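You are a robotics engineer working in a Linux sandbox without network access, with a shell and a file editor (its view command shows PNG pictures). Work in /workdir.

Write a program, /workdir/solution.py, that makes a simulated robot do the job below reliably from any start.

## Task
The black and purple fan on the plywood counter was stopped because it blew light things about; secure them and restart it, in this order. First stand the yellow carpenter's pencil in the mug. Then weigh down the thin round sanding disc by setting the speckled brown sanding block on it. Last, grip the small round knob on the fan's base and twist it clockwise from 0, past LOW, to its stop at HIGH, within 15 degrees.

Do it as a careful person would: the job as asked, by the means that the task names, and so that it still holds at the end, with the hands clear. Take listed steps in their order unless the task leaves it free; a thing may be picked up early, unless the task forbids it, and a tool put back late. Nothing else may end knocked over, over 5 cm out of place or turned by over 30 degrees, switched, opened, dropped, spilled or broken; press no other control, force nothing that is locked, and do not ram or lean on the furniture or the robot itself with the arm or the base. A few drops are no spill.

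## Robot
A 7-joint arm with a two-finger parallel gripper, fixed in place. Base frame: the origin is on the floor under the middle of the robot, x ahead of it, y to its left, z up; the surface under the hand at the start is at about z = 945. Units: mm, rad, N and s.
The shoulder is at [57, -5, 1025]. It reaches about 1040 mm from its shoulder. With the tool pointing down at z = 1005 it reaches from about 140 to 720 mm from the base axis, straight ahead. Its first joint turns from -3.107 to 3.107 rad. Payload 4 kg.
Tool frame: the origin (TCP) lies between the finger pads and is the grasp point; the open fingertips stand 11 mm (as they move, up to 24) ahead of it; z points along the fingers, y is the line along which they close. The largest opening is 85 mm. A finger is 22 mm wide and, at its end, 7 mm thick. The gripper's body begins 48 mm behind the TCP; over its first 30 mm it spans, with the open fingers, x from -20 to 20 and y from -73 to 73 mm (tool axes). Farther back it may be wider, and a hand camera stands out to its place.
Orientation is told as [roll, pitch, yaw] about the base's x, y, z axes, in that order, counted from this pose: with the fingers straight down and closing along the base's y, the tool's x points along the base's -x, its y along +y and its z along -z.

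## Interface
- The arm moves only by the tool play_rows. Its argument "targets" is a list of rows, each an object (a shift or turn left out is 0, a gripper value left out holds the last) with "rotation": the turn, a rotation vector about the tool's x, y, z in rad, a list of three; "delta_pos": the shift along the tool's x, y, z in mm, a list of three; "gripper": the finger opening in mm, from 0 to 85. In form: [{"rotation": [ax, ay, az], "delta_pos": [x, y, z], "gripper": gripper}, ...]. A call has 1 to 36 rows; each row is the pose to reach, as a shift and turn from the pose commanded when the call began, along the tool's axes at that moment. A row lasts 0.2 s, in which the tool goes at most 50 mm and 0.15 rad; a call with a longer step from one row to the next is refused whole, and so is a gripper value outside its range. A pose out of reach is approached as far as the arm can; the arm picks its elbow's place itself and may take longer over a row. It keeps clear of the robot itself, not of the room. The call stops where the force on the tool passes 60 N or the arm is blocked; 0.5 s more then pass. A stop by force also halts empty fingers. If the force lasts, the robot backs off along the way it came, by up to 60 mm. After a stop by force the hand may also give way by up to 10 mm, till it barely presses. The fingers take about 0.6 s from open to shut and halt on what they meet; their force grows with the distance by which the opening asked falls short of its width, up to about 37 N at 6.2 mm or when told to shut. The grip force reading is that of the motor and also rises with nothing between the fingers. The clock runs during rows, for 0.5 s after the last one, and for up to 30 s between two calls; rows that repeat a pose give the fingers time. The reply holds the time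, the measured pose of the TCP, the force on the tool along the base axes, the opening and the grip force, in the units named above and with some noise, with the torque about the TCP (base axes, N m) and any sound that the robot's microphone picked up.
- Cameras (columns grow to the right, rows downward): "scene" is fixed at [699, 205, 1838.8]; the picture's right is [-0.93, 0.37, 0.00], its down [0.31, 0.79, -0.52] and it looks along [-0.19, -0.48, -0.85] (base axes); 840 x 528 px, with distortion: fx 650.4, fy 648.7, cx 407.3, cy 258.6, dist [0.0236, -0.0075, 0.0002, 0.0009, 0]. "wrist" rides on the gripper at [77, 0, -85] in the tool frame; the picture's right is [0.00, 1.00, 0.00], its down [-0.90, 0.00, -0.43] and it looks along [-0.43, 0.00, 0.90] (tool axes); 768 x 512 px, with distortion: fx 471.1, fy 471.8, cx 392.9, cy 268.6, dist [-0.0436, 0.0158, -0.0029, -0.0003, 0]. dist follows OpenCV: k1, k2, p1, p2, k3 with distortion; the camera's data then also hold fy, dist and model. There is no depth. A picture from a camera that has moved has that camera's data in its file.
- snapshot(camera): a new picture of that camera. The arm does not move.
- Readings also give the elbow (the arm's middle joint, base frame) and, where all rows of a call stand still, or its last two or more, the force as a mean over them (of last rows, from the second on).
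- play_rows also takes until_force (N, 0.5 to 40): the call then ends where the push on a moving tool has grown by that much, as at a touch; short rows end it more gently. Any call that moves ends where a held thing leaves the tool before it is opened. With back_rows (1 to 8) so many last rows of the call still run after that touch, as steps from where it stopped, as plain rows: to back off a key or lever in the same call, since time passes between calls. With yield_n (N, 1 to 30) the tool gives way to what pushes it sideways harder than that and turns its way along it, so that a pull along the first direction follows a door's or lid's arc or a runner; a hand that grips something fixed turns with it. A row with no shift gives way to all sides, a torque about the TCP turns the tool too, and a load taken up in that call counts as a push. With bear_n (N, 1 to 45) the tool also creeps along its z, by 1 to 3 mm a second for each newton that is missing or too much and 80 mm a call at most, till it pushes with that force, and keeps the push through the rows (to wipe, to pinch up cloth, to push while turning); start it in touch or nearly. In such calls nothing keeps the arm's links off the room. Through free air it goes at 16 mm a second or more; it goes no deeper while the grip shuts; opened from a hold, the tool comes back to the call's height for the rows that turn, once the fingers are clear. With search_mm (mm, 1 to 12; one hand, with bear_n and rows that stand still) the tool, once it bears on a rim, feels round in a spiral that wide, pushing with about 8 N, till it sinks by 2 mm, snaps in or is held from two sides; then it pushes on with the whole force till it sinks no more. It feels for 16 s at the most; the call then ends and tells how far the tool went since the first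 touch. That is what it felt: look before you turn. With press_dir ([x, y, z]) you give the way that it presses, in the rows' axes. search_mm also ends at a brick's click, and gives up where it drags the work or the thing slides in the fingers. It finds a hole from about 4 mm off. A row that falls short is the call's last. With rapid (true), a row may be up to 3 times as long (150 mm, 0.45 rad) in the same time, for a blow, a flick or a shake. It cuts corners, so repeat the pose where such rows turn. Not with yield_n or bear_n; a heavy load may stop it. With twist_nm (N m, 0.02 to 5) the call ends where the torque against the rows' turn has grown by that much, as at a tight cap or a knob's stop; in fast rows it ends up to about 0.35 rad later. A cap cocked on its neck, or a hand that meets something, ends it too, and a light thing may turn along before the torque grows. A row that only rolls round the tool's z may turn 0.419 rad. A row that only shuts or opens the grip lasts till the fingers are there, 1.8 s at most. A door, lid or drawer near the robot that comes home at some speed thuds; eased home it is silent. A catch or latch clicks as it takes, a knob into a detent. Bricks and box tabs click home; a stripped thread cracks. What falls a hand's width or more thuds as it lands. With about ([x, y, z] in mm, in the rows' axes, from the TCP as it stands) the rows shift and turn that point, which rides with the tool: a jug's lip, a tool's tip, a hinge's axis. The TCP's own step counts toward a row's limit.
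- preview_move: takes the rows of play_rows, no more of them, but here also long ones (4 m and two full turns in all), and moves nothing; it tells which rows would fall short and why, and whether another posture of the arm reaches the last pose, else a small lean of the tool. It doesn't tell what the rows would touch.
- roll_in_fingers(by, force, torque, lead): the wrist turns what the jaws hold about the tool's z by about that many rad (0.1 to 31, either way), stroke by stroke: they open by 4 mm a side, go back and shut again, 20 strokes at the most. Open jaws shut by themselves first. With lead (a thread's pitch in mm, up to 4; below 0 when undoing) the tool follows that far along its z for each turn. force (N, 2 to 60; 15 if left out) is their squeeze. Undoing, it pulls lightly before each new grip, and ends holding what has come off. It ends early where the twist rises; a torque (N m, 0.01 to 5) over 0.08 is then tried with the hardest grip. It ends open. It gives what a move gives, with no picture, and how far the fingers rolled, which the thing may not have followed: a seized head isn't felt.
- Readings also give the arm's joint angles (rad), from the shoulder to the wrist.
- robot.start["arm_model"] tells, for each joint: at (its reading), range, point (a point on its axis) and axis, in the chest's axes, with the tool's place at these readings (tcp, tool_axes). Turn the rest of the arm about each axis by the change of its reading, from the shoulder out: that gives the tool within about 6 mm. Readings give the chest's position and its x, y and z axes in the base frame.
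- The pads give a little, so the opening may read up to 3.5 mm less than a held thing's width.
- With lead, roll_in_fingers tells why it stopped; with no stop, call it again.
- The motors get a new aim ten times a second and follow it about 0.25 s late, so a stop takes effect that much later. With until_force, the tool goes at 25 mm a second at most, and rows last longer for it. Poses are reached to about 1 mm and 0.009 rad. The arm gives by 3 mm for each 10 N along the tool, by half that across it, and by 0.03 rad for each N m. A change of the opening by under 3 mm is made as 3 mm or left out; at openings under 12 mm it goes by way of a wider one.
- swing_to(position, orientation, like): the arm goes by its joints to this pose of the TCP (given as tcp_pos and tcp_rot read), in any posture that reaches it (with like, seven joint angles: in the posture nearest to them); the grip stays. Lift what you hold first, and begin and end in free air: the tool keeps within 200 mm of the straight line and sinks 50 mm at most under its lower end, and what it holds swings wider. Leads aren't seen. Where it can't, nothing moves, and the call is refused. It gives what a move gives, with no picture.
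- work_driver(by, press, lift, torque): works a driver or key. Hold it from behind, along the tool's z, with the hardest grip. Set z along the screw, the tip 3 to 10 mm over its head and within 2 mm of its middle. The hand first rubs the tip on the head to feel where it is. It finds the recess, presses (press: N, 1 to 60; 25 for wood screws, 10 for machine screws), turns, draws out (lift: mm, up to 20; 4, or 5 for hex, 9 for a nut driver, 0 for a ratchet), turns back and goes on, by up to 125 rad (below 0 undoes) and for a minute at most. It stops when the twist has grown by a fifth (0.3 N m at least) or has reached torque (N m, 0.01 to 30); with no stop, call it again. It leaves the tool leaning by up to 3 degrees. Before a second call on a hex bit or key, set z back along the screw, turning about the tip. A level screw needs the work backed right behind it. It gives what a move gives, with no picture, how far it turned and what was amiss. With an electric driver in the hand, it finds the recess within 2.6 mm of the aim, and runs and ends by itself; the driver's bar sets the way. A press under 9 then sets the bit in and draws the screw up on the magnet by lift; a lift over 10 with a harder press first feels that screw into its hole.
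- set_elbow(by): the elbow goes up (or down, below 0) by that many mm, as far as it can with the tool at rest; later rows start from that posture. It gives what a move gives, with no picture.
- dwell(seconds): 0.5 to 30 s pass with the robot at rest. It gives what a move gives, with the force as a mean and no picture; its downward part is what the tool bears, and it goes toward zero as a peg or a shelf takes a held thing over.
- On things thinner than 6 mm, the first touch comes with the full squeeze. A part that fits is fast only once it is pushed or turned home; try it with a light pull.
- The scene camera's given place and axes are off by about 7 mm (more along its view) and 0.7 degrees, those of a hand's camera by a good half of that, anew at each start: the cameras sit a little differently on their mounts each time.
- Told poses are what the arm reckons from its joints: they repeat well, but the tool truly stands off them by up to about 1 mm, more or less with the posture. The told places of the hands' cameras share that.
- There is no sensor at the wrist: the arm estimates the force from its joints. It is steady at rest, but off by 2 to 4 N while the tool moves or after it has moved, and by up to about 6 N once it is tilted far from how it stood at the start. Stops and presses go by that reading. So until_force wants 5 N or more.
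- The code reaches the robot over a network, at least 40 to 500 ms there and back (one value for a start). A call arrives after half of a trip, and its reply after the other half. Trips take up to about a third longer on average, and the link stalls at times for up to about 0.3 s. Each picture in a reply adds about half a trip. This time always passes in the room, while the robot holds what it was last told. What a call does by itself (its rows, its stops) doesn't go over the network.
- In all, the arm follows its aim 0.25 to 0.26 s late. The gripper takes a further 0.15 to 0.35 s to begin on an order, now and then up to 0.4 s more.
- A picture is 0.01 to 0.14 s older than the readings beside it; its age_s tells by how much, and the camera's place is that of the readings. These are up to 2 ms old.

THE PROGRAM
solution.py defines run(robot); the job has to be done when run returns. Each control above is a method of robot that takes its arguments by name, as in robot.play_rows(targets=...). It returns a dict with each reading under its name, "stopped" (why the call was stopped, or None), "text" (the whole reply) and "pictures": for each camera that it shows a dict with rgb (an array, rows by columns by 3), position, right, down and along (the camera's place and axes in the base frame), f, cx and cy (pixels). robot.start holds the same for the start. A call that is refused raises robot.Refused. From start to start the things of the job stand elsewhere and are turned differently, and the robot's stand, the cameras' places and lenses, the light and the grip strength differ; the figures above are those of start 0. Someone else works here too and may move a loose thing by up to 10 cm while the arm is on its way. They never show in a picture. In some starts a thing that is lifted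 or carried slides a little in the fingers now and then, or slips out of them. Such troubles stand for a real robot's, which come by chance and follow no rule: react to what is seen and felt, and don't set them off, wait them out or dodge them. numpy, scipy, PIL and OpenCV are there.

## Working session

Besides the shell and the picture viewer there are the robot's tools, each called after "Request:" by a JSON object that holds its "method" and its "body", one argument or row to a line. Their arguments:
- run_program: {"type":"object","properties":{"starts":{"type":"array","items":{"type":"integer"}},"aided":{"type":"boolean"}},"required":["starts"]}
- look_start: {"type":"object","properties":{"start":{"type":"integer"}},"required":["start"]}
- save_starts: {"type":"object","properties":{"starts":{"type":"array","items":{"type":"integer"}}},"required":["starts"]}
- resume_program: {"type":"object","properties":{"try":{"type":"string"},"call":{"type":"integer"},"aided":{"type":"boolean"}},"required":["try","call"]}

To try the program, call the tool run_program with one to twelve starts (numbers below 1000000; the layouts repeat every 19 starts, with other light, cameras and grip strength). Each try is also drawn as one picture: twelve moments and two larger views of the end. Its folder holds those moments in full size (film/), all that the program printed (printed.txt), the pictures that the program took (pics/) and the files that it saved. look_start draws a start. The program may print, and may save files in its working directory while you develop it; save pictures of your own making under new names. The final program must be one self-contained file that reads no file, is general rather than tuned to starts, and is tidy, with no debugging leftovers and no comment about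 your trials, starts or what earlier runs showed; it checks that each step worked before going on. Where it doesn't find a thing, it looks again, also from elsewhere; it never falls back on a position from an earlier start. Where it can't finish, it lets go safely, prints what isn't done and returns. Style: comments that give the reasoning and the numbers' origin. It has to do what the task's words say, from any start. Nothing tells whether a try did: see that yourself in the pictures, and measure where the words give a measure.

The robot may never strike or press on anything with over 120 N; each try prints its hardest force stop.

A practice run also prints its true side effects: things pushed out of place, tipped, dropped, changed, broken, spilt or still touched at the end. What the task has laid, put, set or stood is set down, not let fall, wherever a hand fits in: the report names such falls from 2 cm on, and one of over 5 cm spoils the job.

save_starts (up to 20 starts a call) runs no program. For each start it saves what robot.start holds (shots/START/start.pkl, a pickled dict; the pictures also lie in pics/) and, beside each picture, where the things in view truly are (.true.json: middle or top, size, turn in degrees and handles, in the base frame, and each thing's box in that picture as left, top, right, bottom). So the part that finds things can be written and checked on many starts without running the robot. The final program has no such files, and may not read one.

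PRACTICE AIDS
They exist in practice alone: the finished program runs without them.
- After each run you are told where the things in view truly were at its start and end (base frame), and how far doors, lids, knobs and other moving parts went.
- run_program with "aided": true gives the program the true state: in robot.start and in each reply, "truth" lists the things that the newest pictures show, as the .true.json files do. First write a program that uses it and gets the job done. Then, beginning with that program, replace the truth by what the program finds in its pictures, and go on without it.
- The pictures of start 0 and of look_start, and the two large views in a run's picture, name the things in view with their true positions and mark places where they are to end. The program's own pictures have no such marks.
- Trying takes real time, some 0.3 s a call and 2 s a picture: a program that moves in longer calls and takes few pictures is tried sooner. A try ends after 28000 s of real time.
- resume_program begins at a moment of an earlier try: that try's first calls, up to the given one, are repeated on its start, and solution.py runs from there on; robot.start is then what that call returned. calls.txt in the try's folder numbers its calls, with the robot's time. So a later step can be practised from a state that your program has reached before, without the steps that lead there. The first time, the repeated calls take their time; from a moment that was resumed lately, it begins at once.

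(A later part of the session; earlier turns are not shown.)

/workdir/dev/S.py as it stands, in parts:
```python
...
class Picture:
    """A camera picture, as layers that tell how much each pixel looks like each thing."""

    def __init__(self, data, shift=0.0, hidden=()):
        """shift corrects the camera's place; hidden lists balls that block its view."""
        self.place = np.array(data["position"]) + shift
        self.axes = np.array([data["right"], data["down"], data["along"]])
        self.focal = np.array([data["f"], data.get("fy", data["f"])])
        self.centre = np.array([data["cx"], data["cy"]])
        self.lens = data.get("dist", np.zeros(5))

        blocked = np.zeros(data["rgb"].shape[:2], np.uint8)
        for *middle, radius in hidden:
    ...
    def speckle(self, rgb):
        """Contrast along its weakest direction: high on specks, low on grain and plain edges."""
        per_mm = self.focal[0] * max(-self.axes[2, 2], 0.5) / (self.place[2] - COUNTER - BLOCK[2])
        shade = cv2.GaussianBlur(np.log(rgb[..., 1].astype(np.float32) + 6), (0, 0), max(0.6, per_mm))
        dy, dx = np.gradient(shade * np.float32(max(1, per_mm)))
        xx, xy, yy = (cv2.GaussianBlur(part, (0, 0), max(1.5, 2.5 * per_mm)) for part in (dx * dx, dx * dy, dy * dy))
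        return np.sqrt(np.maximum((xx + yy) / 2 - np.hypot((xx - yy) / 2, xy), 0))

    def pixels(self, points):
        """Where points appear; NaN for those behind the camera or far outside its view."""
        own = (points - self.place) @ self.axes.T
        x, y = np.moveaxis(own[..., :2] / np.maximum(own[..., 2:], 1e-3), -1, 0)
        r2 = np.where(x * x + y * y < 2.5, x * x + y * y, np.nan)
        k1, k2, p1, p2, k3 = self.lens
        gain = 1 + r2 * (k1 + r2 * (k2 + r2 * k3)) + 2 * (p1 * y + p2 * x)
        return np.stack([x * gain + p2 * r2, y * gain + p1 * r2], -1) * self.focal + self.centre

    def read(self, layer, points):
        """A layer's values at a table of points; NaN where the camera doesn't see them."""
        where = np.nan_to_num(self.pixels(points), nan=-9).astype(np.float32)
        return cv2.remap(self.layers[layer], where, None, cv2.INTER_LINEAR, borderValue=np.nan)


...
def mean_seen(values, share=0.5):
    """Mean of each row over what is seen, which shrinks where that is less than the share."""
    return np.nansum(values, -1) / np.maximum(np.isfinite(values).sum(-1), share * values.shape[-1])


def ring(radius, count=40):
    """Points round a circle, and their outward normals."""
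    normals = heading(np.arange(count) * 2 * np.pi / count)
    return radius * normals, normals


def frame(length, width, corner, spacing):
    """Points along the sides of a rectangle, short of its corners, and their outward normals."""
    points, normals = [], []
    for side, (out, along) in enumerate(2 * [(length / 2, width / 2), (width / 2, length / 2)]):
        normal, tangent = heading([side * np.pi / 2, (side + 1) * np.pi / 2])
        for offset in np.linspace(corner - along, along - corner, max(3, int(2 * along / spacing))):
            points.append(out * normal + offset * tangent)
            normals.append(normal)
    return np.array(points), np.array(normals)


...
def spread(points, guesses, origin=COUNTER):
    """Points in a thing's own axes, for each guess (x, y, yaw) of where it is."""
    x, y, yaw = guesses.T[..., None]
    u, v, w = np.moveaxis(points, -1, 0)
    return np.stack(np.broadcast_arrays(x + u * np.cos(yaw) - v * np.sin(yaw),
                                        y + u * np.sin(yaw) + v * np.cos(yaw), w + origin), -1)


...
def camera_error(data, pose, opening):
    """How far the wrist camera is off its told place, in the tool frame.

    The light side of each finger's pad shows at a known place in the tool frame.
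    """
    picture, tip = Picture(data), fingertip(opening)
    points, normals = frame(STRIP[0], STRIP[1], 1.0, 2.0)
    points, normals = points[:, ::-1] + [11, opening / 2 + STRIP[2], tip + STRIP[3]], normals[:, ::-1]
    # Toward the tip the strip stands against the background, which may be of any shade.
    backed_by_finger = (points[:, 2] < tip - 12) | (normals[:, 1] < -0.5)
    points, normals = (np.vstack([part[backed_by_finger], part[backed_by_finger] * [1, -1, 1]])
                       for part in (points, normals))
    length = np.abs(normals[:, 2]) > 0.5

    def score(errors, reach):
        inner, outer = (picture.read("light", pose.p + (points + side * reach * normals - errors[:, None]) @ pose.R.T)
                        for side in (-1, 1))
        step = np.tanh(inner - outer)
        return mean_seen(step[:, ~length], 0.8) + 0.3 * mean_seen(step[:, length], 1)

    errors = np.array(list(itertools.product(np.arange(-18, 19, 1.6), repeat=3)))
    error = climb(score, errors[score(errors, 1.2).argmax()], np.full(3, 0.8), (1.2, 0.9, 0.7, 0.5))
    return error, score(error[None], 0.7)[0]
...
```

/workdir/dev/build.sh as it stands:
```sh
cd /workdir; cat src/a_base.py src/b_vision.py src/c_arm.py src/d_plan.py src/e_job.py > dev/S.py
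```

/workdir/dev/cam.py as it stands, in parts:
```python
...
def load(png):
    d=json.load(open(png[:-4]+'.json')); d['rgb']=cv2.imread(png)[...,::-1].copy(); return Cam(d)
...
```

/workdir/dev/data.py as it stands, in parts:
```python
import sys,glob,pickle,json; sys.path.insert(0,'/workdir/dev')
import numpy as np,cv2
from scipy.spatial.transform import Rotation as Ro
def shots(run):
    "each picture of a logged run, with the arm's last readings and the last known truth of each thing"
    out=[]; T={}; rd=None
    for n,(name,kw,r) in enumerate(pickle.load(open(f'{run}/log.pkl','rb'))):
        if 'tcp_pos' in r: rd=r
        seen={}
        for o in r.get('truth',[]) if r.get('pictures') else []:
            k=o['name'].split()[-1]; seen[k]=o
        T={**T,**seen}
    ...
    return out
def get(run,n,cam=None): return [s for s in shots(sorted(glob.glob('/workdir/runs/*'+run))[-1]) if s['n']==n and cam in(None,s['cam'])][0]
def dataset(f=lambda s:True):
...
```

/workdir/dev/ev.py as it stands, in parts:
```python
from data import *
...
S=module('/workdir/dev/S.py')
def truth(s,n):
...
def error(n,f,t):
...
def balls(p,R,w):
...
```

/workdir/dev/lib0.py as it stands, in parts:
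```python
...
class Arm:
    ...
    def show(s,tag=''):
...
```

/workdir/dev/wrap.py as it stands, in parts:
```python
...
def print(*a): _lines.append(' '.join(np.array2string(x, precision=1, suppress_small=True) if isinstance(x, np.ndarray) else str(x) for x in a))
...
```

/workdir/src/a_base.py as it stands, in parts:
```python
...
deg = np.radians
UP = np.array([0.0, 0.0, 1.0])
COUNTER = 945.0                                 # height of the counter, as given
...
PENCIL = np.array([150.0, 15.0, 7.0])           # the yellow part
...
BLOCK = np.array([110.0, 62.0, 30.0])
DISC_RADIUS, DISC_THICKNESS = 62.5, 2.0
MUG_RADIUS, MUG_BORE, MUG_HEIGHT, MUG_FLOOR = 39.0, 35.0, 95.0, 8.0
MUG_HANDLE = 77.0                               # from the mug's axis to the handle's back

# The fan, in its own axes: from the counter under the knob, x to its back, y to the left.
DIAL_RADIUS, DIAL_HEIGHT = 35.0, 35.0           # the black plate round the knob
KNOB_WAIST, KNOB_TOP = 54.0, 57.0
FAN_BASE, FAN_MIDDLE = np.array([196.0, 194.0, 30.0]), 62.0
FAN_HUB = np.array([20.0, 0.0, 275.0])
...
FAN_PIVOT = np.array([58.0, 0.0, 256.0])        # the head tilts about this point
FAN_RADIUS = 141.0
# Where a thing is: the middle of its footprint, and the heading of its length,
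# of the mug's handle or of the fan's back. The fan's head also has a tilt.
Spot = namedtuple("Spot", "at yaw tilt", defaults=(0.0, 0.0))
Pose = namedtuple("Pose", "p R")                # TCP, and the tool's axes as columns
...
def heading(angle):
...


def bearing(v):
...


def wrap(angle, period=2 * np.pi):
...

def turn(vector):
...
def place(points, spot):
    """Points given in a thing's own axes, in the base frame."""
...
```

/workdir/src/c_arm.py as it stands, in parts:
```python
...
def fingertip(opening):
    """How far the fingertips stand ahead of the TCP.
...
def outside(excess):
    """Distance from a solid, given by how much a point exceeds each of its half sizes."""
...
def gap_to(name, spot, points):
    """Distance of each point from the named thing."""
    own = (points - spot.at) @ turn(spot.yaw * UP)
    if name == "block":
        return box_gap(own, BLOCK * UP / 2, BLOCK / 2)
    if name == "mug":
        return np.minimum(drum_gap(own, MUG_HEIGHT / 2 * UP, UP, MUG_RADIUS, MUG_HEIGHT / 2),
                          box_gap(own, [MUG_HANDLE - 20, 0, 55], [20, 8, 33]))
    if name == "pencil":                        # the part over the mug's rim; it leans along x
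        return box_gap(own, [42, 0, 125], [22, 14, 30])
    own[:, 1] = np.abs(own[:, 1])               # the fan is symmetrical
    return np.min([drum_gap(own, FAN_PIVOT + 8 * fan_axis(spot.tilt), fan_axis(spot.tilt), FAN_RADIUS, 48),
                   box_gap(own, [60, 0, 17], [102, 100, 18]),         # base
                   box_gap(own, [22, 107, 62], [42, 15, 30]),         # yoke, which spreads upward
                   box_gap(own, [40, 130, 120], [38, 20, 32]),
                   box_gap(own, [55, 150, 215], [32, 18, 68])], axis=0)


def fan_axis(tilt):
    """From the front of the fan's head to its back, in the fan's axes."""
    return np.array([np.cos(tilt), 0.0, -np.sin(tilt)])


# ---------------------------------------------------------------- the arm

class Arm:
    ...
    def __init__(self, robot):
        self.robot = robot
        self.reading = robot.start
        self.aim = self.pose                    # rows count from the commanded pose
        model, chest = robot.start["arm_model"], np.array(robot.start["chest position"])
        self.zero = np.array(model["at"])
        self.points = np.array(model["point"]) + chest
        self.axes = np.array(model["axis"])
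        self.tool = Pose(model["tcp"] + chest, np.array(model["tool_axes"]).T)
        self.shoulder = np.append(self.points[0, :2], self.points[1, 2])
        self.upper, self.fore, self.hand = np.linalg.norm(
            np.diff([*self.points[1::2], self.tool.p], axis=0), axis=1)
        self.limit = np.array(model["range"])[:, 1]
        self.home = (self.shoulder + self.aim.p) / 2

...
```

View /workdir/dev/m2.png

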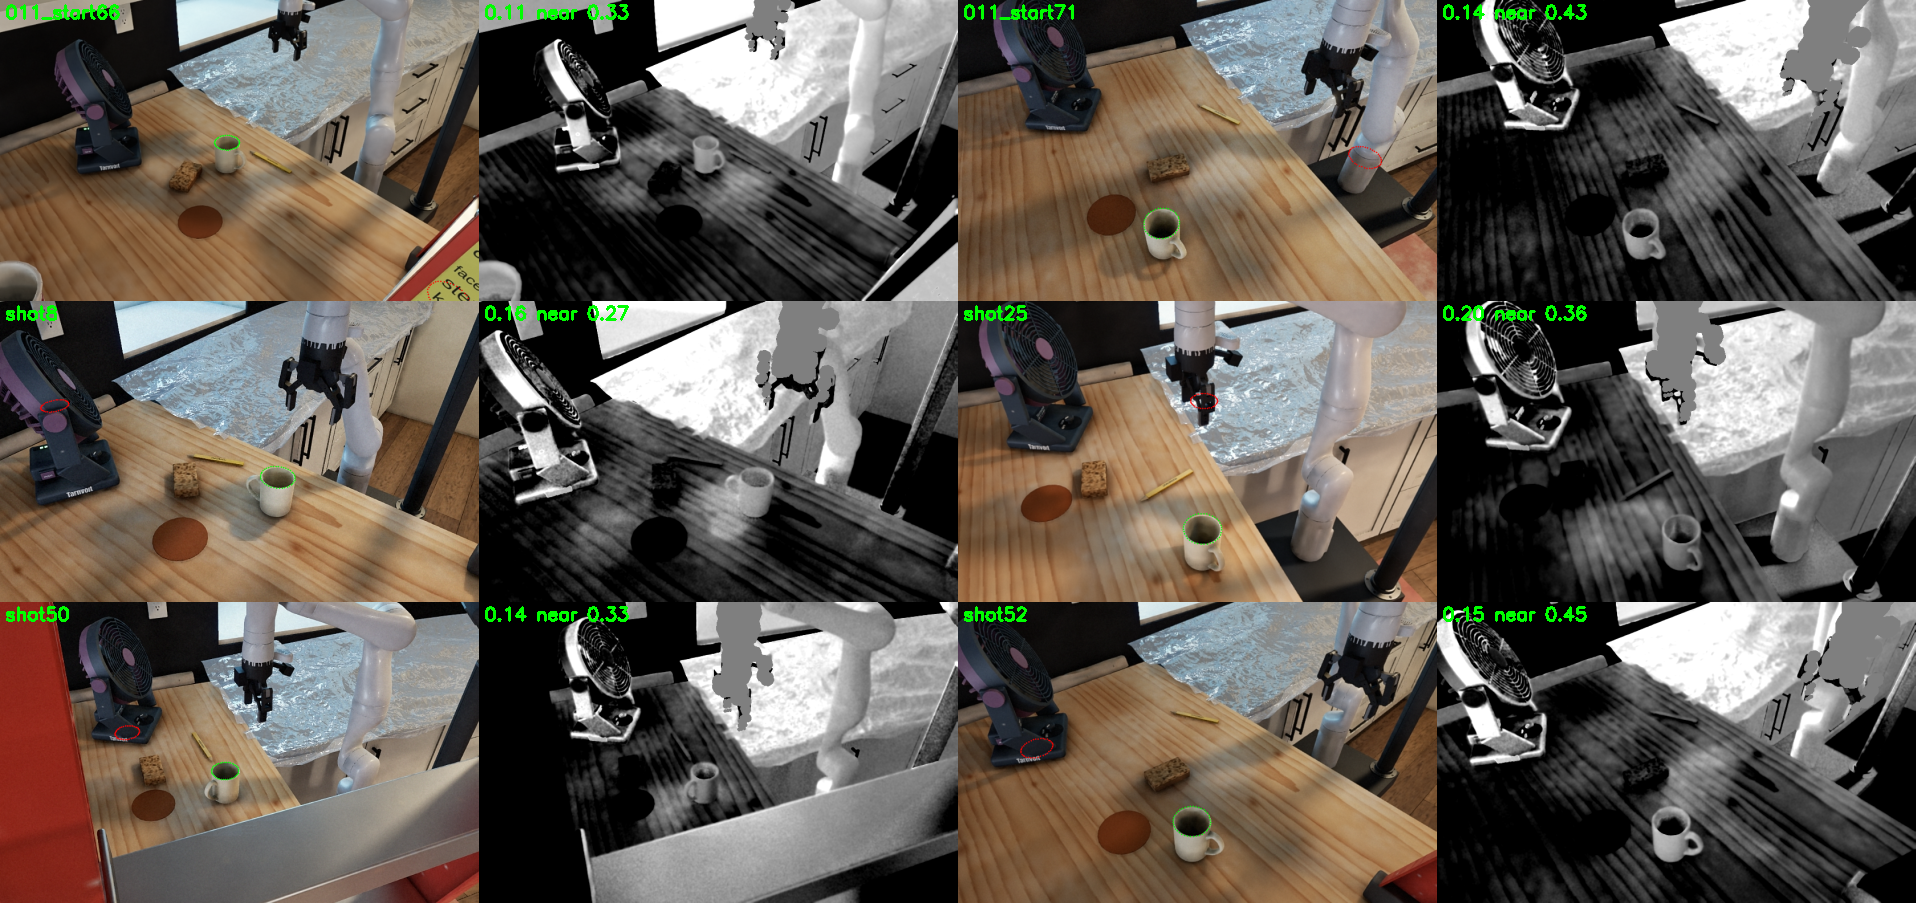

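View /workdir/dev/m1.png

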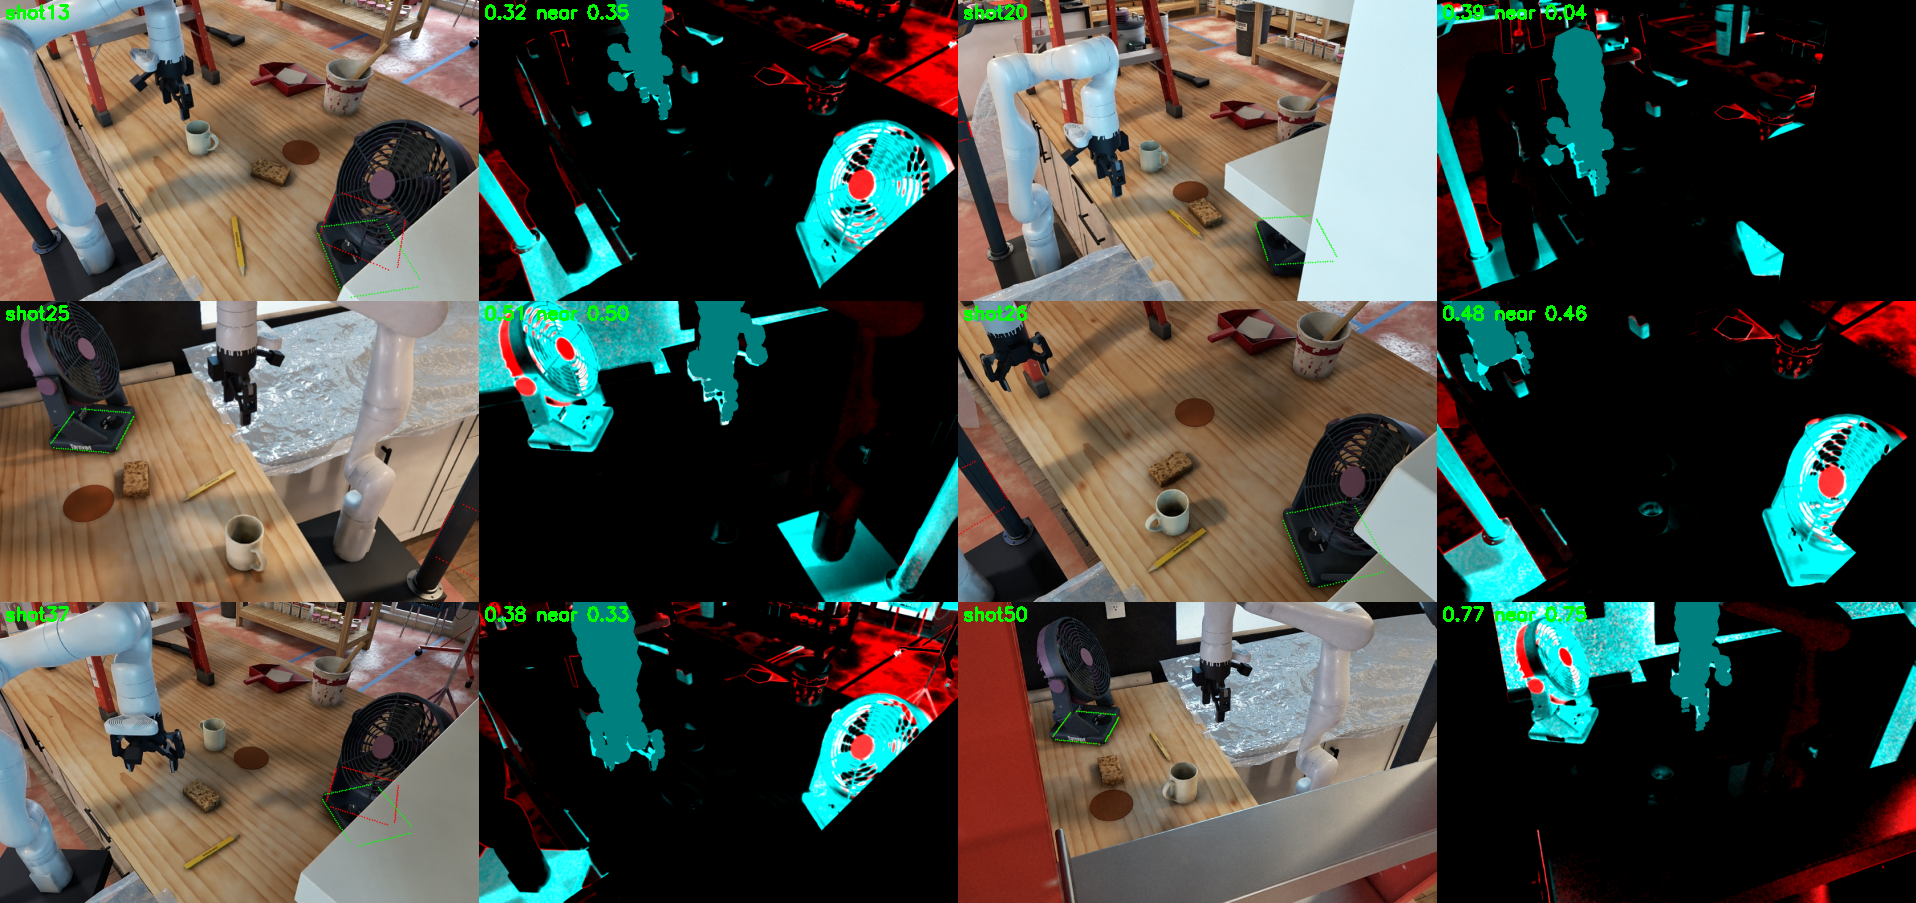

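```bash
cd /workdir && cat > src/b_vision.py <<'E'
# ---------------------------------------------------------------- pictures

CAMERA_PLACE = np.array([77.0, 0.0, -85.0])     # the wrist camera in the tool frame, as given
CAMERA_PITCH = np.arctan2(0.43, 0.90)           # its view leans toward the fingers
SPHERE = np.array([v / np.linalg.norm(v) for v in itertools.product((-1, 0, 1), repeat=3) if any(v)])


def ramp(x, zero, one):
    return np.clip((x - zero) / (one - zero), 0, 1)


def blur(image, sigma):
    return cv2.GaussianBlur(image.astype(np.float32), (0, 0), sigma)


class Picture:
    """A camera picture, as layers that tell how much each pixel looks like each thing."""

    def __init__(self, data, shift=0.0, hidden=()):
        """shift corrects the camera's place; hidden lists balls that block its view."""
        self.place = np.array(data["position"]) + shift
        self.axes = np.array([data["right"], data["down"], data["along"]])
        self.focal = np.array([data["f"], data.get("fy", data["f"])])
        self.centre = np.array([data["cx"], data["cy"]])
        self.lens = data.get("dist", np.zeros(5))

        blocked = np.zeros(data["rgb"].shape[:2], np.uint8)
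        for *middle, radius in hidden:
            rim = self.pixels(middle + radius * SPHERE)
            if np.isfinite(rim).all():
                cv2.fillConvexPoly(blocked, cv2.convexHull(rim.astype(np.int32)), 1)

        # Logarithms, less those of the plywood, don't depend on exposure or colour cast.
        # Grain and shadows change "light" and "warm", but leave "green" alone.
        r, g, b = np.log(blur(data["rgb"], 1) + 6).transpose(2, 0, 1)
        tone = np.array([g, r - b, 2 * g - r - b])
        wood = (r - b > 0.25) & (g > 3.6) & (tone[2] > -0.05) & (blocked == 0)
        tone -= np.median(tone[:, wood] if wood.any() else tone.reshape(3, -1), axis=1)[:, None, None]
        tone[:, blocked > 0] = np.nan
        light, warm, green = tone
        # Each ramp runs from the shade of the surroundings to that of the thing.
        self.layers = {
            "light": light,
            "wood": ramp(np.abs(warm), 0.4, 0.25) * ramp(np.abs(green), 0.14, 0.07) * ramp(light, -1.3, -0.8),
            "pencil": ramp(green, 0.1, 0.65) * ramp(warm, -0.2, 0.1),
            "block": (ramp(self.speckle(data["rgb"]), 0.014, 0.034) * ramp(warm, -0.2, 0.0)
                      * ramp(green, -0.1, 0.14) * ramp(green, 0.4, 0.25)),
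            "disc": ramp(warm, 0.2, 0.7) * ramp(green, -0.6, -0.35) * ramp(green, 0.35, 0.2),
            "mug": ramp(green - warm, -0.1, 0.7) * ramp(light, -1.4, -0.7),
            "fan": ramp(light, -0.3, -1.2) * ramp(warm, 0.0, -0.5),
            "purple": ramp(green, -0.1, -0.35) * ramp(warm, 0.1, -0.15),
        }

    def speckle(self, rgb):
        """Contrast along its weakest direction: high on specks, low on grain and plain edges."""
        per_mm = self.focal[0] * max(-self.axes[2, 2], 0.5) / max(self.place[2] - COUNTER - BLOCK[2], 100)
        dy, dx = np.gradient(blur(np.log(rgb[..., 1] + 6.0), max(0.6, per_mm)) * max(1, per_mm))
        xx, xy, yy = (blur(part, max(1.5, 2.5 * per_mm)) for part in (dx * dx, dx * dy, dy * dy))
        return np.sqrt(np.maximum((xx + yy) / 2 - np.hypot((xx - yy) / 2, xy), 0))

    def pixels(self, points):
        """Where points appear; NaN for those behind the camera or far outside its view."""
        own = (points - self.place) @ self.axes.T
        x, y = np.moveaxis(own[..., :2] / np.maximum(own[..., 2:], 1e-3), -1, 0)
        r2 = np.where(x * x + y * y < 2.5, x * x + y * y, np.nan)
        k1, k2, p1, p2, k3 = self.lens
        gain = 1 + r2 * (k1 + r2 * (k2 + r2 * k3)) + 2 * (p1 * y + p2 * x)
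        return np.stack([x * gain + p2 * r2, y * gain + p1 * r2], -1) * self.focal + self.centre

    def read(self, layer, points):
        """A layer's values at a table of points; NaN where the camera doesn't see them."""
        where = np.nan_to_num(self.pixels(points), nan=-9).astype(np.float32)
        return np.vstack([cv2.remap(self.layers[layer], where[row:row + 30000], None, cv2.INTER_LINEAR,
                                    borderValue=np.nan) for row in range(0, len(where), 30000)])

    def step(self, layer, points, normals, reach):
        """How much a layer falls from reach mm inside an outline to as far outside."""
        return self.read(layer, points - reach * normals) - self.read(layer, points + reach * normals)


# ---------------------------------------------------------------- fitting shapes to pictures

def mean_seen(values, share=0.5):
    """Mean of each row over what is seen, which shrinks where that is less than the share."""
    return np.nansum(values, -1) / np.maximum(np.isfinite(values).sum(-1), share * values.shape[-1])


def ring(radius, count=40):
    """Points round a circle, and their outward normals."""
    normals = heading(np.arange(count) * 2 * np.pi / count)
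    return radius * normals, normals


def frame(length, width, corner, spacing):
    """Points along the sides of a rectangle, short of its corners, and their outward normals."""
    points, normals = [], []
    for side, (out, along) in enumerate(2 * [(length / 2, width / 2), (width / 2, length / 2)]):
        normal, tangent = heading([side * np.pi / 2, (side + 1) * np.pi / 2])
        for offset in np.linspace(corner - along, along - corner, max(3, int(2 * along / spacing))):
            points.append(out * normal + offset * tangent)
            normals.append(normal)
    return np.array(points), np.array(normals)


def grid(*ranges):
    return np.stack(np.meshgrid(*ranges, indexing="ij"), -1).reshape(-1, len(ranges)).astype(float)


def climb(fit, guesses, step, reaches):
    """Improve the best guess on ever finer grids round it; step scales a grid to its reach."""
    guess = guesses[fit(guesses, reaches[0]).argmax()]
    offsets = grid(*[(-2, -1, 0, 1, 2) if size else (0,) for size in step]) * step
    for reach in reaches:
        guesses = guess + offsets * reach
        scores = fit(guesses, reach)
        guess = guesses[scores >= scores.max() - 0.01 * abs(scores.max())].mean(axis=0)
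    return guess


def spread(points, guesses, origin=COUNTER):
    """Points in a thing's own axes, for each guess (x, y, yaw) of where it is."""
    x, y, yaw = guesses.T[..., None]
    u, v, w = np.moveaxis(points, -1, 0)
    return np.stack(np.broadcast_arrays(x + u * np.cos(yaw) - v * np.sin(yaw),
                                        y + u * np.sin(yaw) + v * np.cos(yaw), w + origin), -1)


def fill(picture, layer, points, guesses):
    return mean_seen(picture.read(layer, spread(points, guesses)))


def edge(picture, layer, outline, height, guesses, reach):
    """How much the layer falls across the outline of an upright thing."""
    points, normals = spread(outline[0], guesses), spread(outline[1], guesses * [0, 0, 1], 0)
    # The outline runs along the foot of a side that faces the camera, else along its top.
    points[..., 2] += height * (((picture.place - points) * normals).sum(-1) < 0)
    return mean_seen(picture.step(layer, points, normals, reach))


# Each of these tells how well a thing fits a picture at each guess, from 0 to about 1.

def fit_pencil(picture, guesses, reach):
    return edge(picture, "pencil", frame(*PENCIL[:2], 2, 5), PENCIL[2], guesses, reach)


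def fit_block(picture, guesses, reach):
    top = np.vstack([frame(*BLOCK[:2] * size, 0, 12)[0] for size in (0.3, 0.7)]) + BLOCK[2] * UP
    return (edge(picture, "block", frame(*BLOCK[:2], 4, 4), BLOCK[2], guesses, reach)
            * fill(picture, "block", top, guesses))


def fit_disc(picture, guesses, reach):
    return edge(picture, "disc", ring(DISC_RADIUS), DISC_THICKNESS, guesses, reach)


def fit_mug(picture, guesses, reach):
    """A pale outline, and a rim that is lighter than the inside."""
    rim, outward = ring(MUG_BORE + 1.5)
    rim, inside = (picture.read("light", spread(rim + MUG_HEIGHT * UP - inward * outward, guesses))
                   for inward in (0, 2 + 2 * reach))
    outline = edge(picture, "mug", ring(MUG_RADIUS), MUG_HEIGHT, guesses, reach)
    return np.sqrt(np.maximum(outline, 0) * np.maximum(mean_seen(np.tanh(2 * (rim - inside))), 0))


def fit_fan(picture, guesses, reach):
    """A dark base, with a dark head and a purple hub over it."""
    points, normals = frame(*FAN_BASE[:2], 18, 8)
    base = edge(picture, "fan", (points + [FAN_MIDDLE, 0, 0], normals), FAN_BASE[2], guesses, reach)
    face = turn([0, FAN_TILT - np.pi / 2, 0]).T
    head = picture.read("fan", spread(ring(110, 12)[0] @ face + FAN_PIVOT, guesses))
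    hub = fill(picture, "purple", ring(14, 6)[0] @ face + FAN_HUB, guesses)
    return base * (1 + hub) * (1 - mean_seen(1 - head))


# For each thing: its fit; the turn after which it looks the same; the radius and height
# of a ring in its own colour; the widest useful reach; its least fit when it is there.
Look = namedtuple("Look", "fit period core height reach least")
LOOKS = {"pencil": Look(fit_pencil, np.pi, 4, PENCIL[2], 5.0, 0.3),
         "block": Look(fit_block, np.pi, 20, BLOCK[2], 7.0, 0.12),
         "disc": Look(fit_disc, 0, 48, DISC_THICKNESS, 7.0, 0.3),
         "mug": Look(fit_mug, 0, 36, MUG_HEIGHT, 4.0, 0.25),
         "fan": Look(fit_fan, 2 * np.pi, 25, DIAL_HEIGHT, 10.0, 0.3)}


def best_fit(name, picture, middle, radius):
    """The best guess for the named thing within the radius of the middle, and its fit."""
    look = LOOKS[name]
    fit = functools.partial(look.fit, picture)
    steps = np.arange(-radius, radius + 1, 1.3 * look.reach)
    places = grid(steps, steps, [0])
    places = places[np.linalg.norm(places, axis=1) <= radius] + [*middle[:2], 0]
    # Only places that show the thing's colour, with plywood round them, are worth the whole search.
    promise = (fill(picture, name, ring(look.core, 8)[0] + look.height * UP, places)
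               * ramp(fill(picture, "wood", ring(120, 12)[0], places), 0.05, 0.3))
    yaws = np.arange(0, look.period or 0.1, deg(7.5))
    count = np.clip((promise > 0.1).sum(), 1, 36000 // len(yaws))
    guesses = [places[np.argsort(-promise)[:count]] + [0, 0, yaw] for yaw in yaws]
    scores = np.concatenate([fit(part, look.reach) for part in guesses])
    guesses, peaks = np.vstack(guesses), []
    for _ in range(4):
        guess = guesses[scores.argmax()]
        scores[np.linalg.norm(guesses - guess, axis=1) < 2.5 * look.reach] = -1
        finest = 1.5 * np.linalg.norm(picture.place - [*guess[:2], COUNTER]) / picture.focal[0]     # 1.5 pixels
        peaks.append(climb(fit, guess[None], [0.5, 0.5, 0.01 * bool(look.period)],
                           np.geomspace(look.reach, finest, 5)))
    scores = fit(np.array(peaks), 0.6 * look.reach)
    return peaks[scores.argmax()], scores.max()


def find(name, picture, middle, radius):
    """Where the named thing is, within the radius of the middle; None if it doesn't show."""
    (x, y, yaw), score = best_fit(name, picture, middle, radius)
    if score < LOOKS[name].least:
        return None
    if name == "mug":
        # The handle is a pale bar with plywood beside it. One that hides behind the mug scores half.
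        guesses, bar = grid([x], [y], deg(np.arange(0, 360, 5))), grid((50, 56, 62, 68), [0], [MUG_HANDLE_TOP])
        on, left, right = (fill(picture, "mug", bar + [0, side, 0], guesses) for side in (0, 15, -15))
        yaw = guesses[(on - (left + right) / 4).argmax(), 2]
    return Spot(np.array([x, y, COUNTER]), yaw)


def find_pointer(picture, fan):
    """The knob's axis and the heading of the white bar on its top; None if that doesn't show."""
    points, normals = frame(*POINTER, 1.0, 1.2)
    points += [POINTER_MIDDLE, 0, KNOB_TOP]

    def fit(guesses, reach):
        step = picture.step("light", spread(points, guesses), spread(normals, guesses * [0, 0, 1], 0), reach)
        step = np.tanh(step).reshape(len(guesses), -1)
        ends = np.abs(normals[:, 0]) > 0.5
        return np.minimum(mean_seen(step[:, ~ends], 1), 1) * 0.7 + 0.3 * mean_seen(step[:, ends], 1)

    near = np.arange(-9, 9.1, 1.0)
    guess = climb(fit, grid(near, near, deg(np.arange(-78, 79, 6))) + [*fan.at[:2], fan.yaw],
                  [0.4, 0.4, 0.04], (1.6, 1.2, 0.9))
    return Spot(np.array([*guess[:2], COUNTER]), guess[2]), fit(guess[None], 1.4)[0]


def find_standing_pencil(picture, mug):
    """The heading of a pencil that leans from inside the mug over its rim; None if there is none."""
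    guesses = grid([mug.at[0]], [mug.at[1]], deg(np.arange(0, 360, 4)))
    scores = []
    for slope in deg([50, 58, 66, 74]):
        inside, above = (fill(picture, "pencil", [MUG_BORE - 3, 0, MUG_HEIGHT]
                              + np.outer(np.arange(first, last, 4), [np.cos(slope), 0, np.sin(slope)]), guesses)
                         for first, last in ((-40, -10), (0, 30)))
        scores.append(np.sqrt(inside * above))
    scores = np.max(scores, axis=0)
    return bearing(np.maximum(scores - 0.8 * scores.max(), 0) @ heading(guesses[:, 2])), scores.max()


def find_held_pencil(picture, tool, hold):
    """How the pencil lies between the fingers, which the expected hold tells roughly.

    It can only slide and turn in the plane of the pads. Its ends, and its
    width, which tells its distance, show by how much.
    """
    points, normals = frame(*PENCIL[:2], 2, 4)
    ends = np.abs(normals[:, 0]) > 0.5

    def fit(guesses, reach):
        slide, aside, lift, angle, skew = guesses.T[..., None, None]
        along = np.cos(hold.angle + angle) * tool.R[:, 0] + np.sin(hold.angle + angle) * tool.R[:, 2]
        across, top = tool.R[:, 1], np.cross(tool.R[:, 1], along)
        u = points[:, :1] + slide + hold.length - PENCIL[0] / 2
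        outline = (tool.p + tool.R @ hold.pinch + u * along + (lift + PENCIL_FACE) * top
                   + (points[:, 1:2] + aside + skew * u) * across)
        step = picture.step("pencil", outline, normals[:, :1] * along + normals[:, 1:2] * across, reach)
        return mean_seen(step[:, ~ends], 0.6) + 0.3 * mean_seen(step[:, ends], 1) - 0.002 * np.abs(lift.ravel())

    guesses = grid(np.arange(-30, 31, 2.5), [0], (-6, -3, 0, 3, 6), deg(np.arange(-24, 61, 3)), [0])
    guess = climb(fit, guesses, [1.0, 0.3, 1.0, 0.015, 0.004], (2.0, 1.3, 0.8, 0.5))
    slide, _, lift, angle, _ = guess
    angle += hold.angle
    pinch = hold.pinch + lift * np.array([np.sin(angle), 0, -np.cos(angle)])
    return Hold(pinch, angle, hold.length + slide), fit(guess[None], 1.5)[0]


def camera_error(picture, tool, opening):
    """How far the wrist camera is off its told place, in the tool frame.

    The light side of each finger's pad shows at a known place in the tool frame.
    """
    tip = fingertip(opening)
    points, normals = frame(*PAD_SIDE, 1.0, 2.0)
    points, normals = points[:, ::-1] + [11, opening / 2 + 4.85, tip - PAD_SIDE[0] / 2], normals[:, ::-1]
    # Toward the tip the strip stands against the background, which may be of any shade.
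    backed_by_finger = (points[:, 2] < tip - 12) | (normals[:, 1] < -0.5)
    points, normals = (np.vstack([part[backed_by_finger], part[backed_by_finger] * [1, -1, 1]])
                       for part in (points, normals))
    ends = np.abs(normals[:, 2]) > 0.5

    def fit(errors, reach):
        outline = tool.p + (points - errors[:, None]) @ tool.R.T
        step = np.tanh(picture.step("light", outline, normals @ tool.R.T, reach))
        return mean_seen(step[:, ~ends], 0.8) + 0.3 * mean_seen(step[:, ends], 1)

    return climb(fit, grid(*3 * [np.arange(-18, 19, 1.6)]), np.full(3, 0.8), (1.2, 0.9, 0.7, 0.5))


E
python - <<'E'
s=open('/workdir/src/a_base.py').read()
s=s.replace('''MUG_HANDLE = 77.0                               # from the mug's axis to the handle's back
''','''MUG_HANDLE, MUG_HANDLE_TOP = 77.0, 80.0         # from the mug's axis to the handle's back
PENCIL_FACE = 1.5
PAD_SIDE = 37.5, 5.45
POINTER, POINTER_MIDDLE = (11.0, 3.5), 8.0
FAN_TILT = deg(27)
Hold = namedtuple("Hold", "pinch angle length")
''')
s=s.replace('''# of the mug's handle or of the fan's back. The fan's head also has a tilt.
Spot = namedtuple("Spot", "at yaw tilt", defaults=(0.0, 0.0))''','''# of the mug's handle or of the fan's back.
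Spot = namedtuple("Spot", "at yaw")''')
open('/workdir/src/a_base.py','w').write(s)
s=open('/workdir/src/c_arm.py').read()
s=s.replace('''FAN_PIVOT + 8 * fan_axis(spot.tilt), fan_axis(spot.tilt), FAN_RADIUS, 48)''','''FAN_PIVOT + 8 * axis, axis, FAN_RADIUS, 48)''')
s=s.replace('''    return np.min([drum_gap''','''    axis = np.array([np.cos(FAN_TILT), 0.0, -np.sin(FAN_TILT)])
    return np.min([drum_gap''')
a=s.index('def fan_axis'); b=s.index('# ---------------------------------------------------------------- the arm')
s=s[:a]+s[b:]
open('/workdir/src/c_arm.py','w').write(s)
E
cat >> dev/ev.py <<'E'
_m={}
def tool(s):
    "tool pose from the camera's data"
    d=s['pic']; A=np.array([d['right'],d['down'],d['along']]).T
    return S.Pose(s['p'],s['R'])
def calib():
    import os
    if os.path.exists('/workdir/dev/cal.pkl'): return pickle.load(open('/workdir/dev/cal.pkl','rb'))
    C={}
    for s in dataset(lambda s:s['cam']=='wrist' and s['w']>80 and s['run'][0]=='0'):
        L=C.setdefault(s['run'],[])
        if len(L)<5: L.append(S.camera_error(S.Picture(s['pic']),tool(s),s['w']))
    pickle.dump(C,open('/workdir/dev/cal.pkl','wb')); return C
def wrist(s,hide=True):
    e=np.median(calib()[s['run']],0) if s['run'] in calib() else S.camera_error(S.Picture(s['pic']),tool(s),s['w'])
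    return S.Picture(s['pic'],s['R']@e,balls(s['p'],s['R'],s['w']) if hide else ())
E
cat > dev/e2.py <<'E'
from ev import *
from multiprocessing import Pool
cv2.setNumThreads(0); np.set_printoptions(precision=1,suppress=True,linewidth=200)
for r,L in calib().items(): print(r,np.median(L,0),'spread',np.abs(L-np.median(L,0)).max(1))
def one(s):
    P=wrist(s); out=[]
    for n in S.LOOKS:
        t=truth(s,n)
        if t is None: continue
        o=s['T']['dial' if n=='fan' else n]
        if n in('pencil','block') and (o['centre'][2]>(950 if n=='pencil' else 964)): continue
        uv=P.pixels(t.at+[0,0,S.LOOKS[n].height]); inside=0<uv[0]<768 and 0<uv[1]<512
        g,sc=S.best_fit(n,P,t.at+[20,10,0],130); f=S.Spot(np.array([*g[:2],945]),g[2]); e=error(n,f,t)
        if n=='mug' and sc>.25: e[2]=np.degrees(S.wrap(S.find(n,P,f.at,10).yaw-t.yaw)) if S.find(n,P,f.at,10) else 0
        out.append((n,s['run'],s['n'],inside,np.linalg.norm(P.place-t.at),sc,e))
    return out
R=sum(Pool(2).map(one,list(dataset(lambda s:s['cam']=='wrist' and s['run'][0]=='0'))),[]); pickle.dump(R,open('dev/e2.pkl','wb'))
E
cat > dev/e2b.py <<'E'
import pickle,numpy as np,sys
np.set_printoptions(precision=2,suppress=True,linewidth=200)
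R=pickle.load(open('dev/e2.pkl','rb'))
for n,least in dict(pencil=.3,block=.12,disc=.3,mug=.25,fan=.3).items():
    r=[x for x in R if x[0]==n]; good=[x for x in r if x[3] and np.hypot(*x[6][:2])<8]; E=np.array([x[6] for x in good])
    print(n,len(good),'/',sum(x[3] for x in r),'mean',E.mean(0),'p50',np.percentile(abs(E),50,0),'p95',np.percentile(abs(E),95,0),'score',np.percentile([x[5] for x in good],[0,5,25,50]))
    print('   false',[(x[1][-2:],x[2],int(x[3]),int(x[4]),round(float(x[5]),2),x[6].astype(int).tolist()) for x in r if x[5]>least and (np.hypot(*x[6][:2])>8 or abs(x[6][2])>(20 if n=='mug' else 5))])
    print('   missed',[(x[1][-2:],x[2],int(x[4]),round(float(x[5]),2)) for x in r if x[5]<least and x[3]])
E
sh dev/build.sh; export OMP_NUM_THREADS=1 OPENBLAS_NUM_THREADS=1; time python dev/e2.py; python dev/e2b.py
```

```text
009_start3 [  9.   -0.2 -11. ] spread [0.8 0.4 0.9 1.5 0.2]
011_start57 [ 9.3 -2.8 -6.7] spread [0.4 0.5 0.4 0.5 0.3]
011_start58 [ 3.9 -6.3 -9.6] spread [1.2 1.  0.5 0.4 0.4]
011_start59 [ 0.2 -1.  -2.7] spread [1.  0.3 0.  0.6 0.3]
011_start62 [ 1.5  1.8 -2.5] spread [0.8 0.8 0.3 0.1 0.4]
011_start63 [ 6.2  1.6 -6.7] spread [0.6 0.4 0.4 0.4 0.4]
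011_start64 [ 2.2 -1.   4.4] spread [0.5 0.6 0.3 0.8 0.2]
011_start65 [ 0.8 -3.2 -3.3] spread [0.6 0.8 0.2 0.1 0.2]
011_start66 [ 5.1  5.1 -3.7] spread [0.7 1.7 0.1 0.4 0.4]
011_start67 [ 9.5 -2.  -7.5] spread [1.2 1.3 0.3 0.4 0. ]
011_start68 [-0.4 -4.9 -3.8] spread [0.4 0.2 0.3 0.2 0.3]
011_start71 [ 4.2 -2.9 -6.9] spread [1.  1.6 0.7 0.4]
011_start72 [-0.2 -2.2 -0.4] spread [0.2 0.7 0.4 0.2 0.3]
pencil 54 / 60 mean [-0.15 -0.16 -0.11] p50 [0.77 0.74 0.17] p95 [2.34 2.96 0.81] score [0.63 0.86 0.98 0.99]
   false [('57', 14, 1, 166, 0.88, [18, 0, 0]), ('63', 5, 1, 412, 0.53, [23, -1, -1]), ('63', 13, 1, 163, 0.92, [12, 0, 0]), ('67', 13, 1, 158, 0.95, [16, 0, 0]), ('68', 0, 0, 515, 0.68, [10, 0, 0]), ('72', 13, 1, 156, 0.92, [48, 0, 0])]
   missed [('64', 44, 396, 0.22)]
block 123 / 144 mean [ 0.47  0.06 -0.08] p50 [0.98 1.1  0.6 ] p95 [3.96 5.64 4.28] score [0.03 0.19 0.28 0.34]
   false [('57', 8, 1, 366, 0.27, [-25, 5, 1]), ('57', 23, 1, 363, 0.14, [-25, 15, -89]), ('57', 59, 0, 163, 0.19, [-11, 1, 89]), ('58', 0, 1, 469, 0.2, [-2, 6, 7]), ('59', 0, 1, 588, 0.22, [-2, -12, 0]), ('62', 20, 0, 299, 0.25, [-26, 0, 0]), ('63', 22, 1, 413, 0.21, [-26, -6, 3]), ('64', 5, 1, 363, 0.31, [0, 1, -5]), ('64', 11, 1, 356, 0.26, [1, 17, 1]), ('64', 21, 0, 333, 0.13, [-5, -5, -39]), ('64', 29, 1, 404, 0.13, [-20, -27, -81]), ('64', 59, 0, 146, 0.14, [22, -5, -88]), ('64', 62, 1, 210, 0.25, [-25, 0, 0]), ('65', 5, 1, 416, 0.14, [-18, -10, 0]), ('65', 38, 1, 416, 0.15, [6, -8, 4]), ('66', 5, 1, 388, 0.25, [-20, -24, 89]), ('66', 32, 1, 288, 0.45, [10, -5, 0]), ('66', 34, 1, 275, 0.43, [11, -5, -1]), ('67', 0, 1, 622, 0.26, [-27, -1, -1]), ('67', 48, 1, 150, 0.4, [-24, 0, 0]), ('68', 20, 0, 260, 0.14, [-24, -9, 82]), ('71', 5, 1, 387, 0.13, [9, -3, -8]), ('71', 7, 0, 445, 0.16, [-18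, -5, -89]), ('72', 0, 1, 509, 0.19, [-2, -8, 0]), ('72', 7, 1, 375, 0.19, [1, 5, 5]), ('72', 40, 0, 451, 0.17, [-20, -8, -27]), ('72', 47, 0, 179, 0.31, [2, -1, 5]), ('72', 58, 0, 151, 0.23, [23, 14, -62])]
   missed [('58', 3, 398, 0.03), ('62', 0, 530, 0.07), ('62', 52, 342, 0.05), ('71', 0, 567, 0.05), ('72', 3, 402, 0.06), ('72', 51, 430, 0.11)]
disc 113 / 121 mean [-0.17  0.38  0.  ] p50 [1.15 1.13 0.  ] p95 [3.62 3.72 0.  ] score [0.2  0.39 0.59 0.81]
   false [('57', 11, 1, 321, 0.57, [-9, 6, 0]), ('57', 42, 1, 448, 0.38, [-17, 32, 0]), ('72', 30, 1, 348, 0.36, [8, 7, 0])]
   missed [('t3', 0, 641, 0.23), ('57', 59, 162, 0.13), ('59', 0, 651, 0.25), ('64', 32, 558, 0.27), ('64', 34, 557, 0.27), ('66', 32, 413, 0.2), ('66', 34, 404, 0.06), ('72', 0, 644, 0.07), ('72', 32, 315, 0.0)]
mug 88 / 92 mean [ 1.43 -0.16  1.73] p50 [1.43 1.31 4.  ] p95 [  4.28   3.83 155.  ] score [0.23 0.38 0.53 0.59]
   false [('t3', 20, 1, 319, 0.46, [0, -2, 132]), ('57', 11, 0, 275, 0.38, [1, 1, -23]), ('57', 30, 1, 227, 0.66, [4, -1, 166]), ('57', 42, 1, 393, 0.57, [0, 2, -33]), ('58', 0, 1, 520, 0.53, [0, 1, -60]), ('58', 27, 0, 319, 0.38, [3, -1, 149]), ('58', 30, 1, 247, 0.72, [3, 0, 155]), ('58', 51, 1, 357, 0.27, [0, 1, 155]), ('59', 27, 0, 315, 0.34, [0, 3, -104]), ('59', 32, 1, 190, 0.5, [0, 3, -89]), ('62', 31, 1, 177, 0.44, [0, -3, 117]), ('63', 0, 1, 478, 0.47, [0, -1, 154]), ('63', 7, 1, 415, 0.32, [4, 1, -176]), ('63', 22, 1, 363, 0.61, [2, 0, -176]), ('64', 29, 1, 322, 0.64, [1, 0, 144]), ('64', 32, 1, 270, 0.62, [1, 0, -131]), ('64', 34, 1, 270, 0.62, [1, 0, -131]), ('65', 30, 1, 226, 0.61, [5, -3, 26]), ('66', 32, 1, 208, 0.61, [0, 3, -73]), ('66', 34, 1, 190, 0.58, [0, 3, -29]), ('67', 0, 1, 502, 0.58, [0, 0, -99]), ('68', 31, 1, 191, 0.58, [2, -3, 71]), ('72', 27, 0,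 312, 0.26, [2, -4, 173]), ('72', 30, 1, 239, 0.63, [3, -4, -112]), ('72', 32, 1, 186, 0.6, [5, -5, 163])]
   missed [('t3', 25, 169, 0.24), ('65', 7, 402, 0.23), ('67', 30, 210, 0.18), ('67', 32, 166, 0.18), ('68', 29, 210, 0.14)]
fan 12 / 116 mean [ 0.18 -0.74  0.19] p50 [1.33 0.85 0.36] p95 [3.23 4.29 1.39] score [0.27 0.3  0.35 0.44]
   false [('57', 4, 1, 429, 0.39, [123, 1, -179]), ('57', 67, 1, 335, 0.41, [59, 64, -89]), ('57', 69, 1, 236, 0.34, [51, 146, 131]), ('57', 72, 1, 180, 0.43, [57, 156, 136]), ('57', 77, 1, 180, 0.42, [57, 157, 136]), ('57', 82, 1, 180, 0.41, [52, 152, 135]), ('57', 86, 1, 180, 0.3, [94, 3, -1]), ('57', 88, 1, 236, 0.31, [123, 3, -179]), ('58', 3, 1, 436, 0.39, [65, 59, -89]), ('58', 64, 1, 334, 0.42, [126, -2, 179]), ('58', 66, 1, 235, 0.48, [62, -64, 90]), ('58', 69, 1, 178, 0.41, [65, 154, 130]), ('58', 74, 1, 178, 0.42, [64, 153, 130]), ('58', 79, 1, 178, 0.42, [64, 154, 130]), ('58', 84, 1, 178, 0.42, [65, 154, 130]), ('58', 89, 1, 179, 0.42, [64, 154, 130]), ('58', 94, 1, 178, 0.42, [65, 154, 130]), ('58', 98, 1, 178, 0.39, [66, 151, 127]), ('59', 4, 1, 422, 0.39, [63, 60, -88]), ('59', 65, 1, 327, 0.47, [126, -1, -179]), ('59', 67, 1, 228, 0.42, [60, 60, -89]), ('59', 70, 1, 172, 0.41, [47, 146, 136]), ('59', 75, 1, 171, 0.42, [46, 145, 136]), ('59', 80, 1, 172, 0.42, [47, 145, 136]), ('59', 84, 1, 171, 0.39, [93, -1, -3]), ('59', 86, 1, 227, 0.43, [62, -62, 90]), ('62', 3, 1, 499, 0.51, [-29, 1, -1]), ('62', 81, 1, 328, 0.43, [61, 63, -89]), ('62', 86, 1, 172, 0.42, [45, 146, 136]), ('62', 91, 1, 172, 0.41, [46, 146, 136]), ('62', 96, 1, 172, 0.41, [46, 146, 136]), ('62', 100, 1, 172, 0.37, [61, 1, 0]), ('63', 0, 1, 610, 0.42, [11, -30, 0]), ('63', 3, 1, 435, 0.39, [57, 61, -88]), ('63', 43, 0, 368, 0.35, [23, 54, -96]), ('63', 51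, 1, 366, 0.36, [58, 64, -89]), ('63', 53, 1, 310, 0.62, [60, 62, -88]), ('63', 75, 1, 333, 0.38, [59, 55, -89]), ('63', 77, 1, 234, 0.43, [65, 152, 127]), ('63', 80, 1, 178, 0.44, [62, 157, 133]), ('63', 85, 1, 178, 0.45, [63, 158, 133]), ('63', 90, 1, 178, 0.44, [63, 157, 133]), ('63', 95, 1, 178, 0.44, [62, 157, 133]), ('63', 100, 1, 177, 0.45, [63, 158, 133]), ('63', 105, 1, 178, 0.44, [62, 157, 133]), ('63', 109, 1, 178, 0.42, [64, 154, 130]), ('63', 111, 1, 234, 0.39, [68, 148, 122]), ('64', 0, 0, 620, 0.34, [50, -92, 67]), ('64', 3, 1, 493, 0.44, [-30, 0, 0]), ('64', 66, 1, 322, 0.42, [123, 0, -179]), ('64', 71, 1, 168, 0.32, [51, 0, 0]), ('64', 86, 1, 168, 0.31, [56, 0, 0]), ('64', 100, 1, 168, 0.35, [151, 1, 1]), ('64', 102, 1, 223, 0.43, [122, 0, 179]), ('65', 0, 0, 627, 0.39, [64, 55, -93]), ('65', 51, 1, 406, 0.31, [11, -1, -1]), ('65', 65, 1, 327, 0.39, [59, 55, -90]), ('65', 67, 1, 228, 0.4, [122, 0, -179]), ('65', 70, 1, 172, 0.44, [61, 155, 132]), ('65', 75, 1, 172, 0.44, [63, 156, 132]), ('65', 80, 1, 172, 0.44, [62, 156, 132]), ('65', 85, 1, 172, 0.44, [62, 156, 132]), ('65', 90, 1, 172, 0.44, [62, 155, 132]), ('65', 95, 1, 172, 0.44, [62, 155, 132]), ('65', 99, 1, 172, 0.42, [65, 153, 129]), ('65', 101, 1, 229, 0.4, [121, 0, -179]), ('66', 5, 1, 425, 0.35, [58, 61, -90]), ('66', 45, 0, 419, 0.37, [-2, 15, 0]), ('66', 54, 0, 441, 0.34, [58, 54, -92]), ('66', 68, 1, 330, 0.37, [57, 61, -89]), ('66', 70, 1, 231, 0.41, [58, 148, 130]), ('66', 73, 1, 175, 0.43, [54, 150, 135]), ('66', 78, 1, 175, 0.43, [55, 150, 135]), ('67', 3, 1, 507, 0.43, [60, 56, -89]), ('67', 65, 1, 336, 0.45, [58, 61, -89]), ('67', 67, 1, 237, 0.4, [59, -63, 90]), ('67', 70, 1, 181, 0.43, [48, 146, 135]), ('67', 75, 1, 181, 0.42, [48, 146, 135]), ('67', 80, 1, 181, 0.41, [49, 147, 135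]), ('67', 85, 1, 181, 0.36, [36, 135, 135]), ('67', 89, 1, 181, 0.37, [55, 146, 128]), ('68', 3, 1, 430, 0.38, [125, -1, -178]), ('68', 64, 1, 327, 0.44, [124, 0, -178]), ('68', 66, 1, 228, 0.48, [58, 60, -88]), ('68', 69, 1, 171, 0.44, [63, 155, 131]), ('68', 74, 1, 172, 0.44, [63, 156, 131]), ('68', 79, 1, 171, 0.44, [64, 156, 131]), ('68', 84, 1, 172, 0.44, [64, 156, 131]), ('68', 89, 1, 172, 0.44, [63, 156, 131]), ('68', 94, 1, 171, 0.44, [63, 156, 131]), ('68', 98, 1, 171, 0.42, [66, 153, 128]), ('68', 100, 1, 229, 0.44, [58, 61, -88]), ('71', 3, 1, 504, 0.49, [-33, -1, 0]), ('72', 0, 1, 617, 0.5, [-13, -1, 9]), ('72', 3, 1, 427, 0.38, [59, 60, -89]), ('72', 77, 1, 325, 0.34, [122, 0, -179]), ('72', 79, 1, 225, 0.41, [122, 0, -179]), ('72', 82, 1, 169, 0.43, [63, 156, 132]), ('72', 87, 1, 169, 0.43, [62, 156, 132]), ('72', 92, 1, 169, 0.43, [62, 156, 132]), ('72', 97, 1, 170, 0.43, [62, 156, 132]), ('72', 102, 1, 170, 0.43, [62, 156, 132]), ('72', 107, 1, 170, 0.43, [62, 156, 132]), ('72', 111, 1, 169, 0.41, [64, 155, 130]), ('72', 113, 1, 226, 0.39, [66, 147, 122])]
   missed [('64', 76, 168, 0.27), ('64', 81, 168, 0.26), ('64', 91, 168, 0.26), ('64', 96, 168, 0.28), ('65', 3, 499, 0.27)]
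real	2m19.049s
user	3m48.971s
sys	0m7.617s
```

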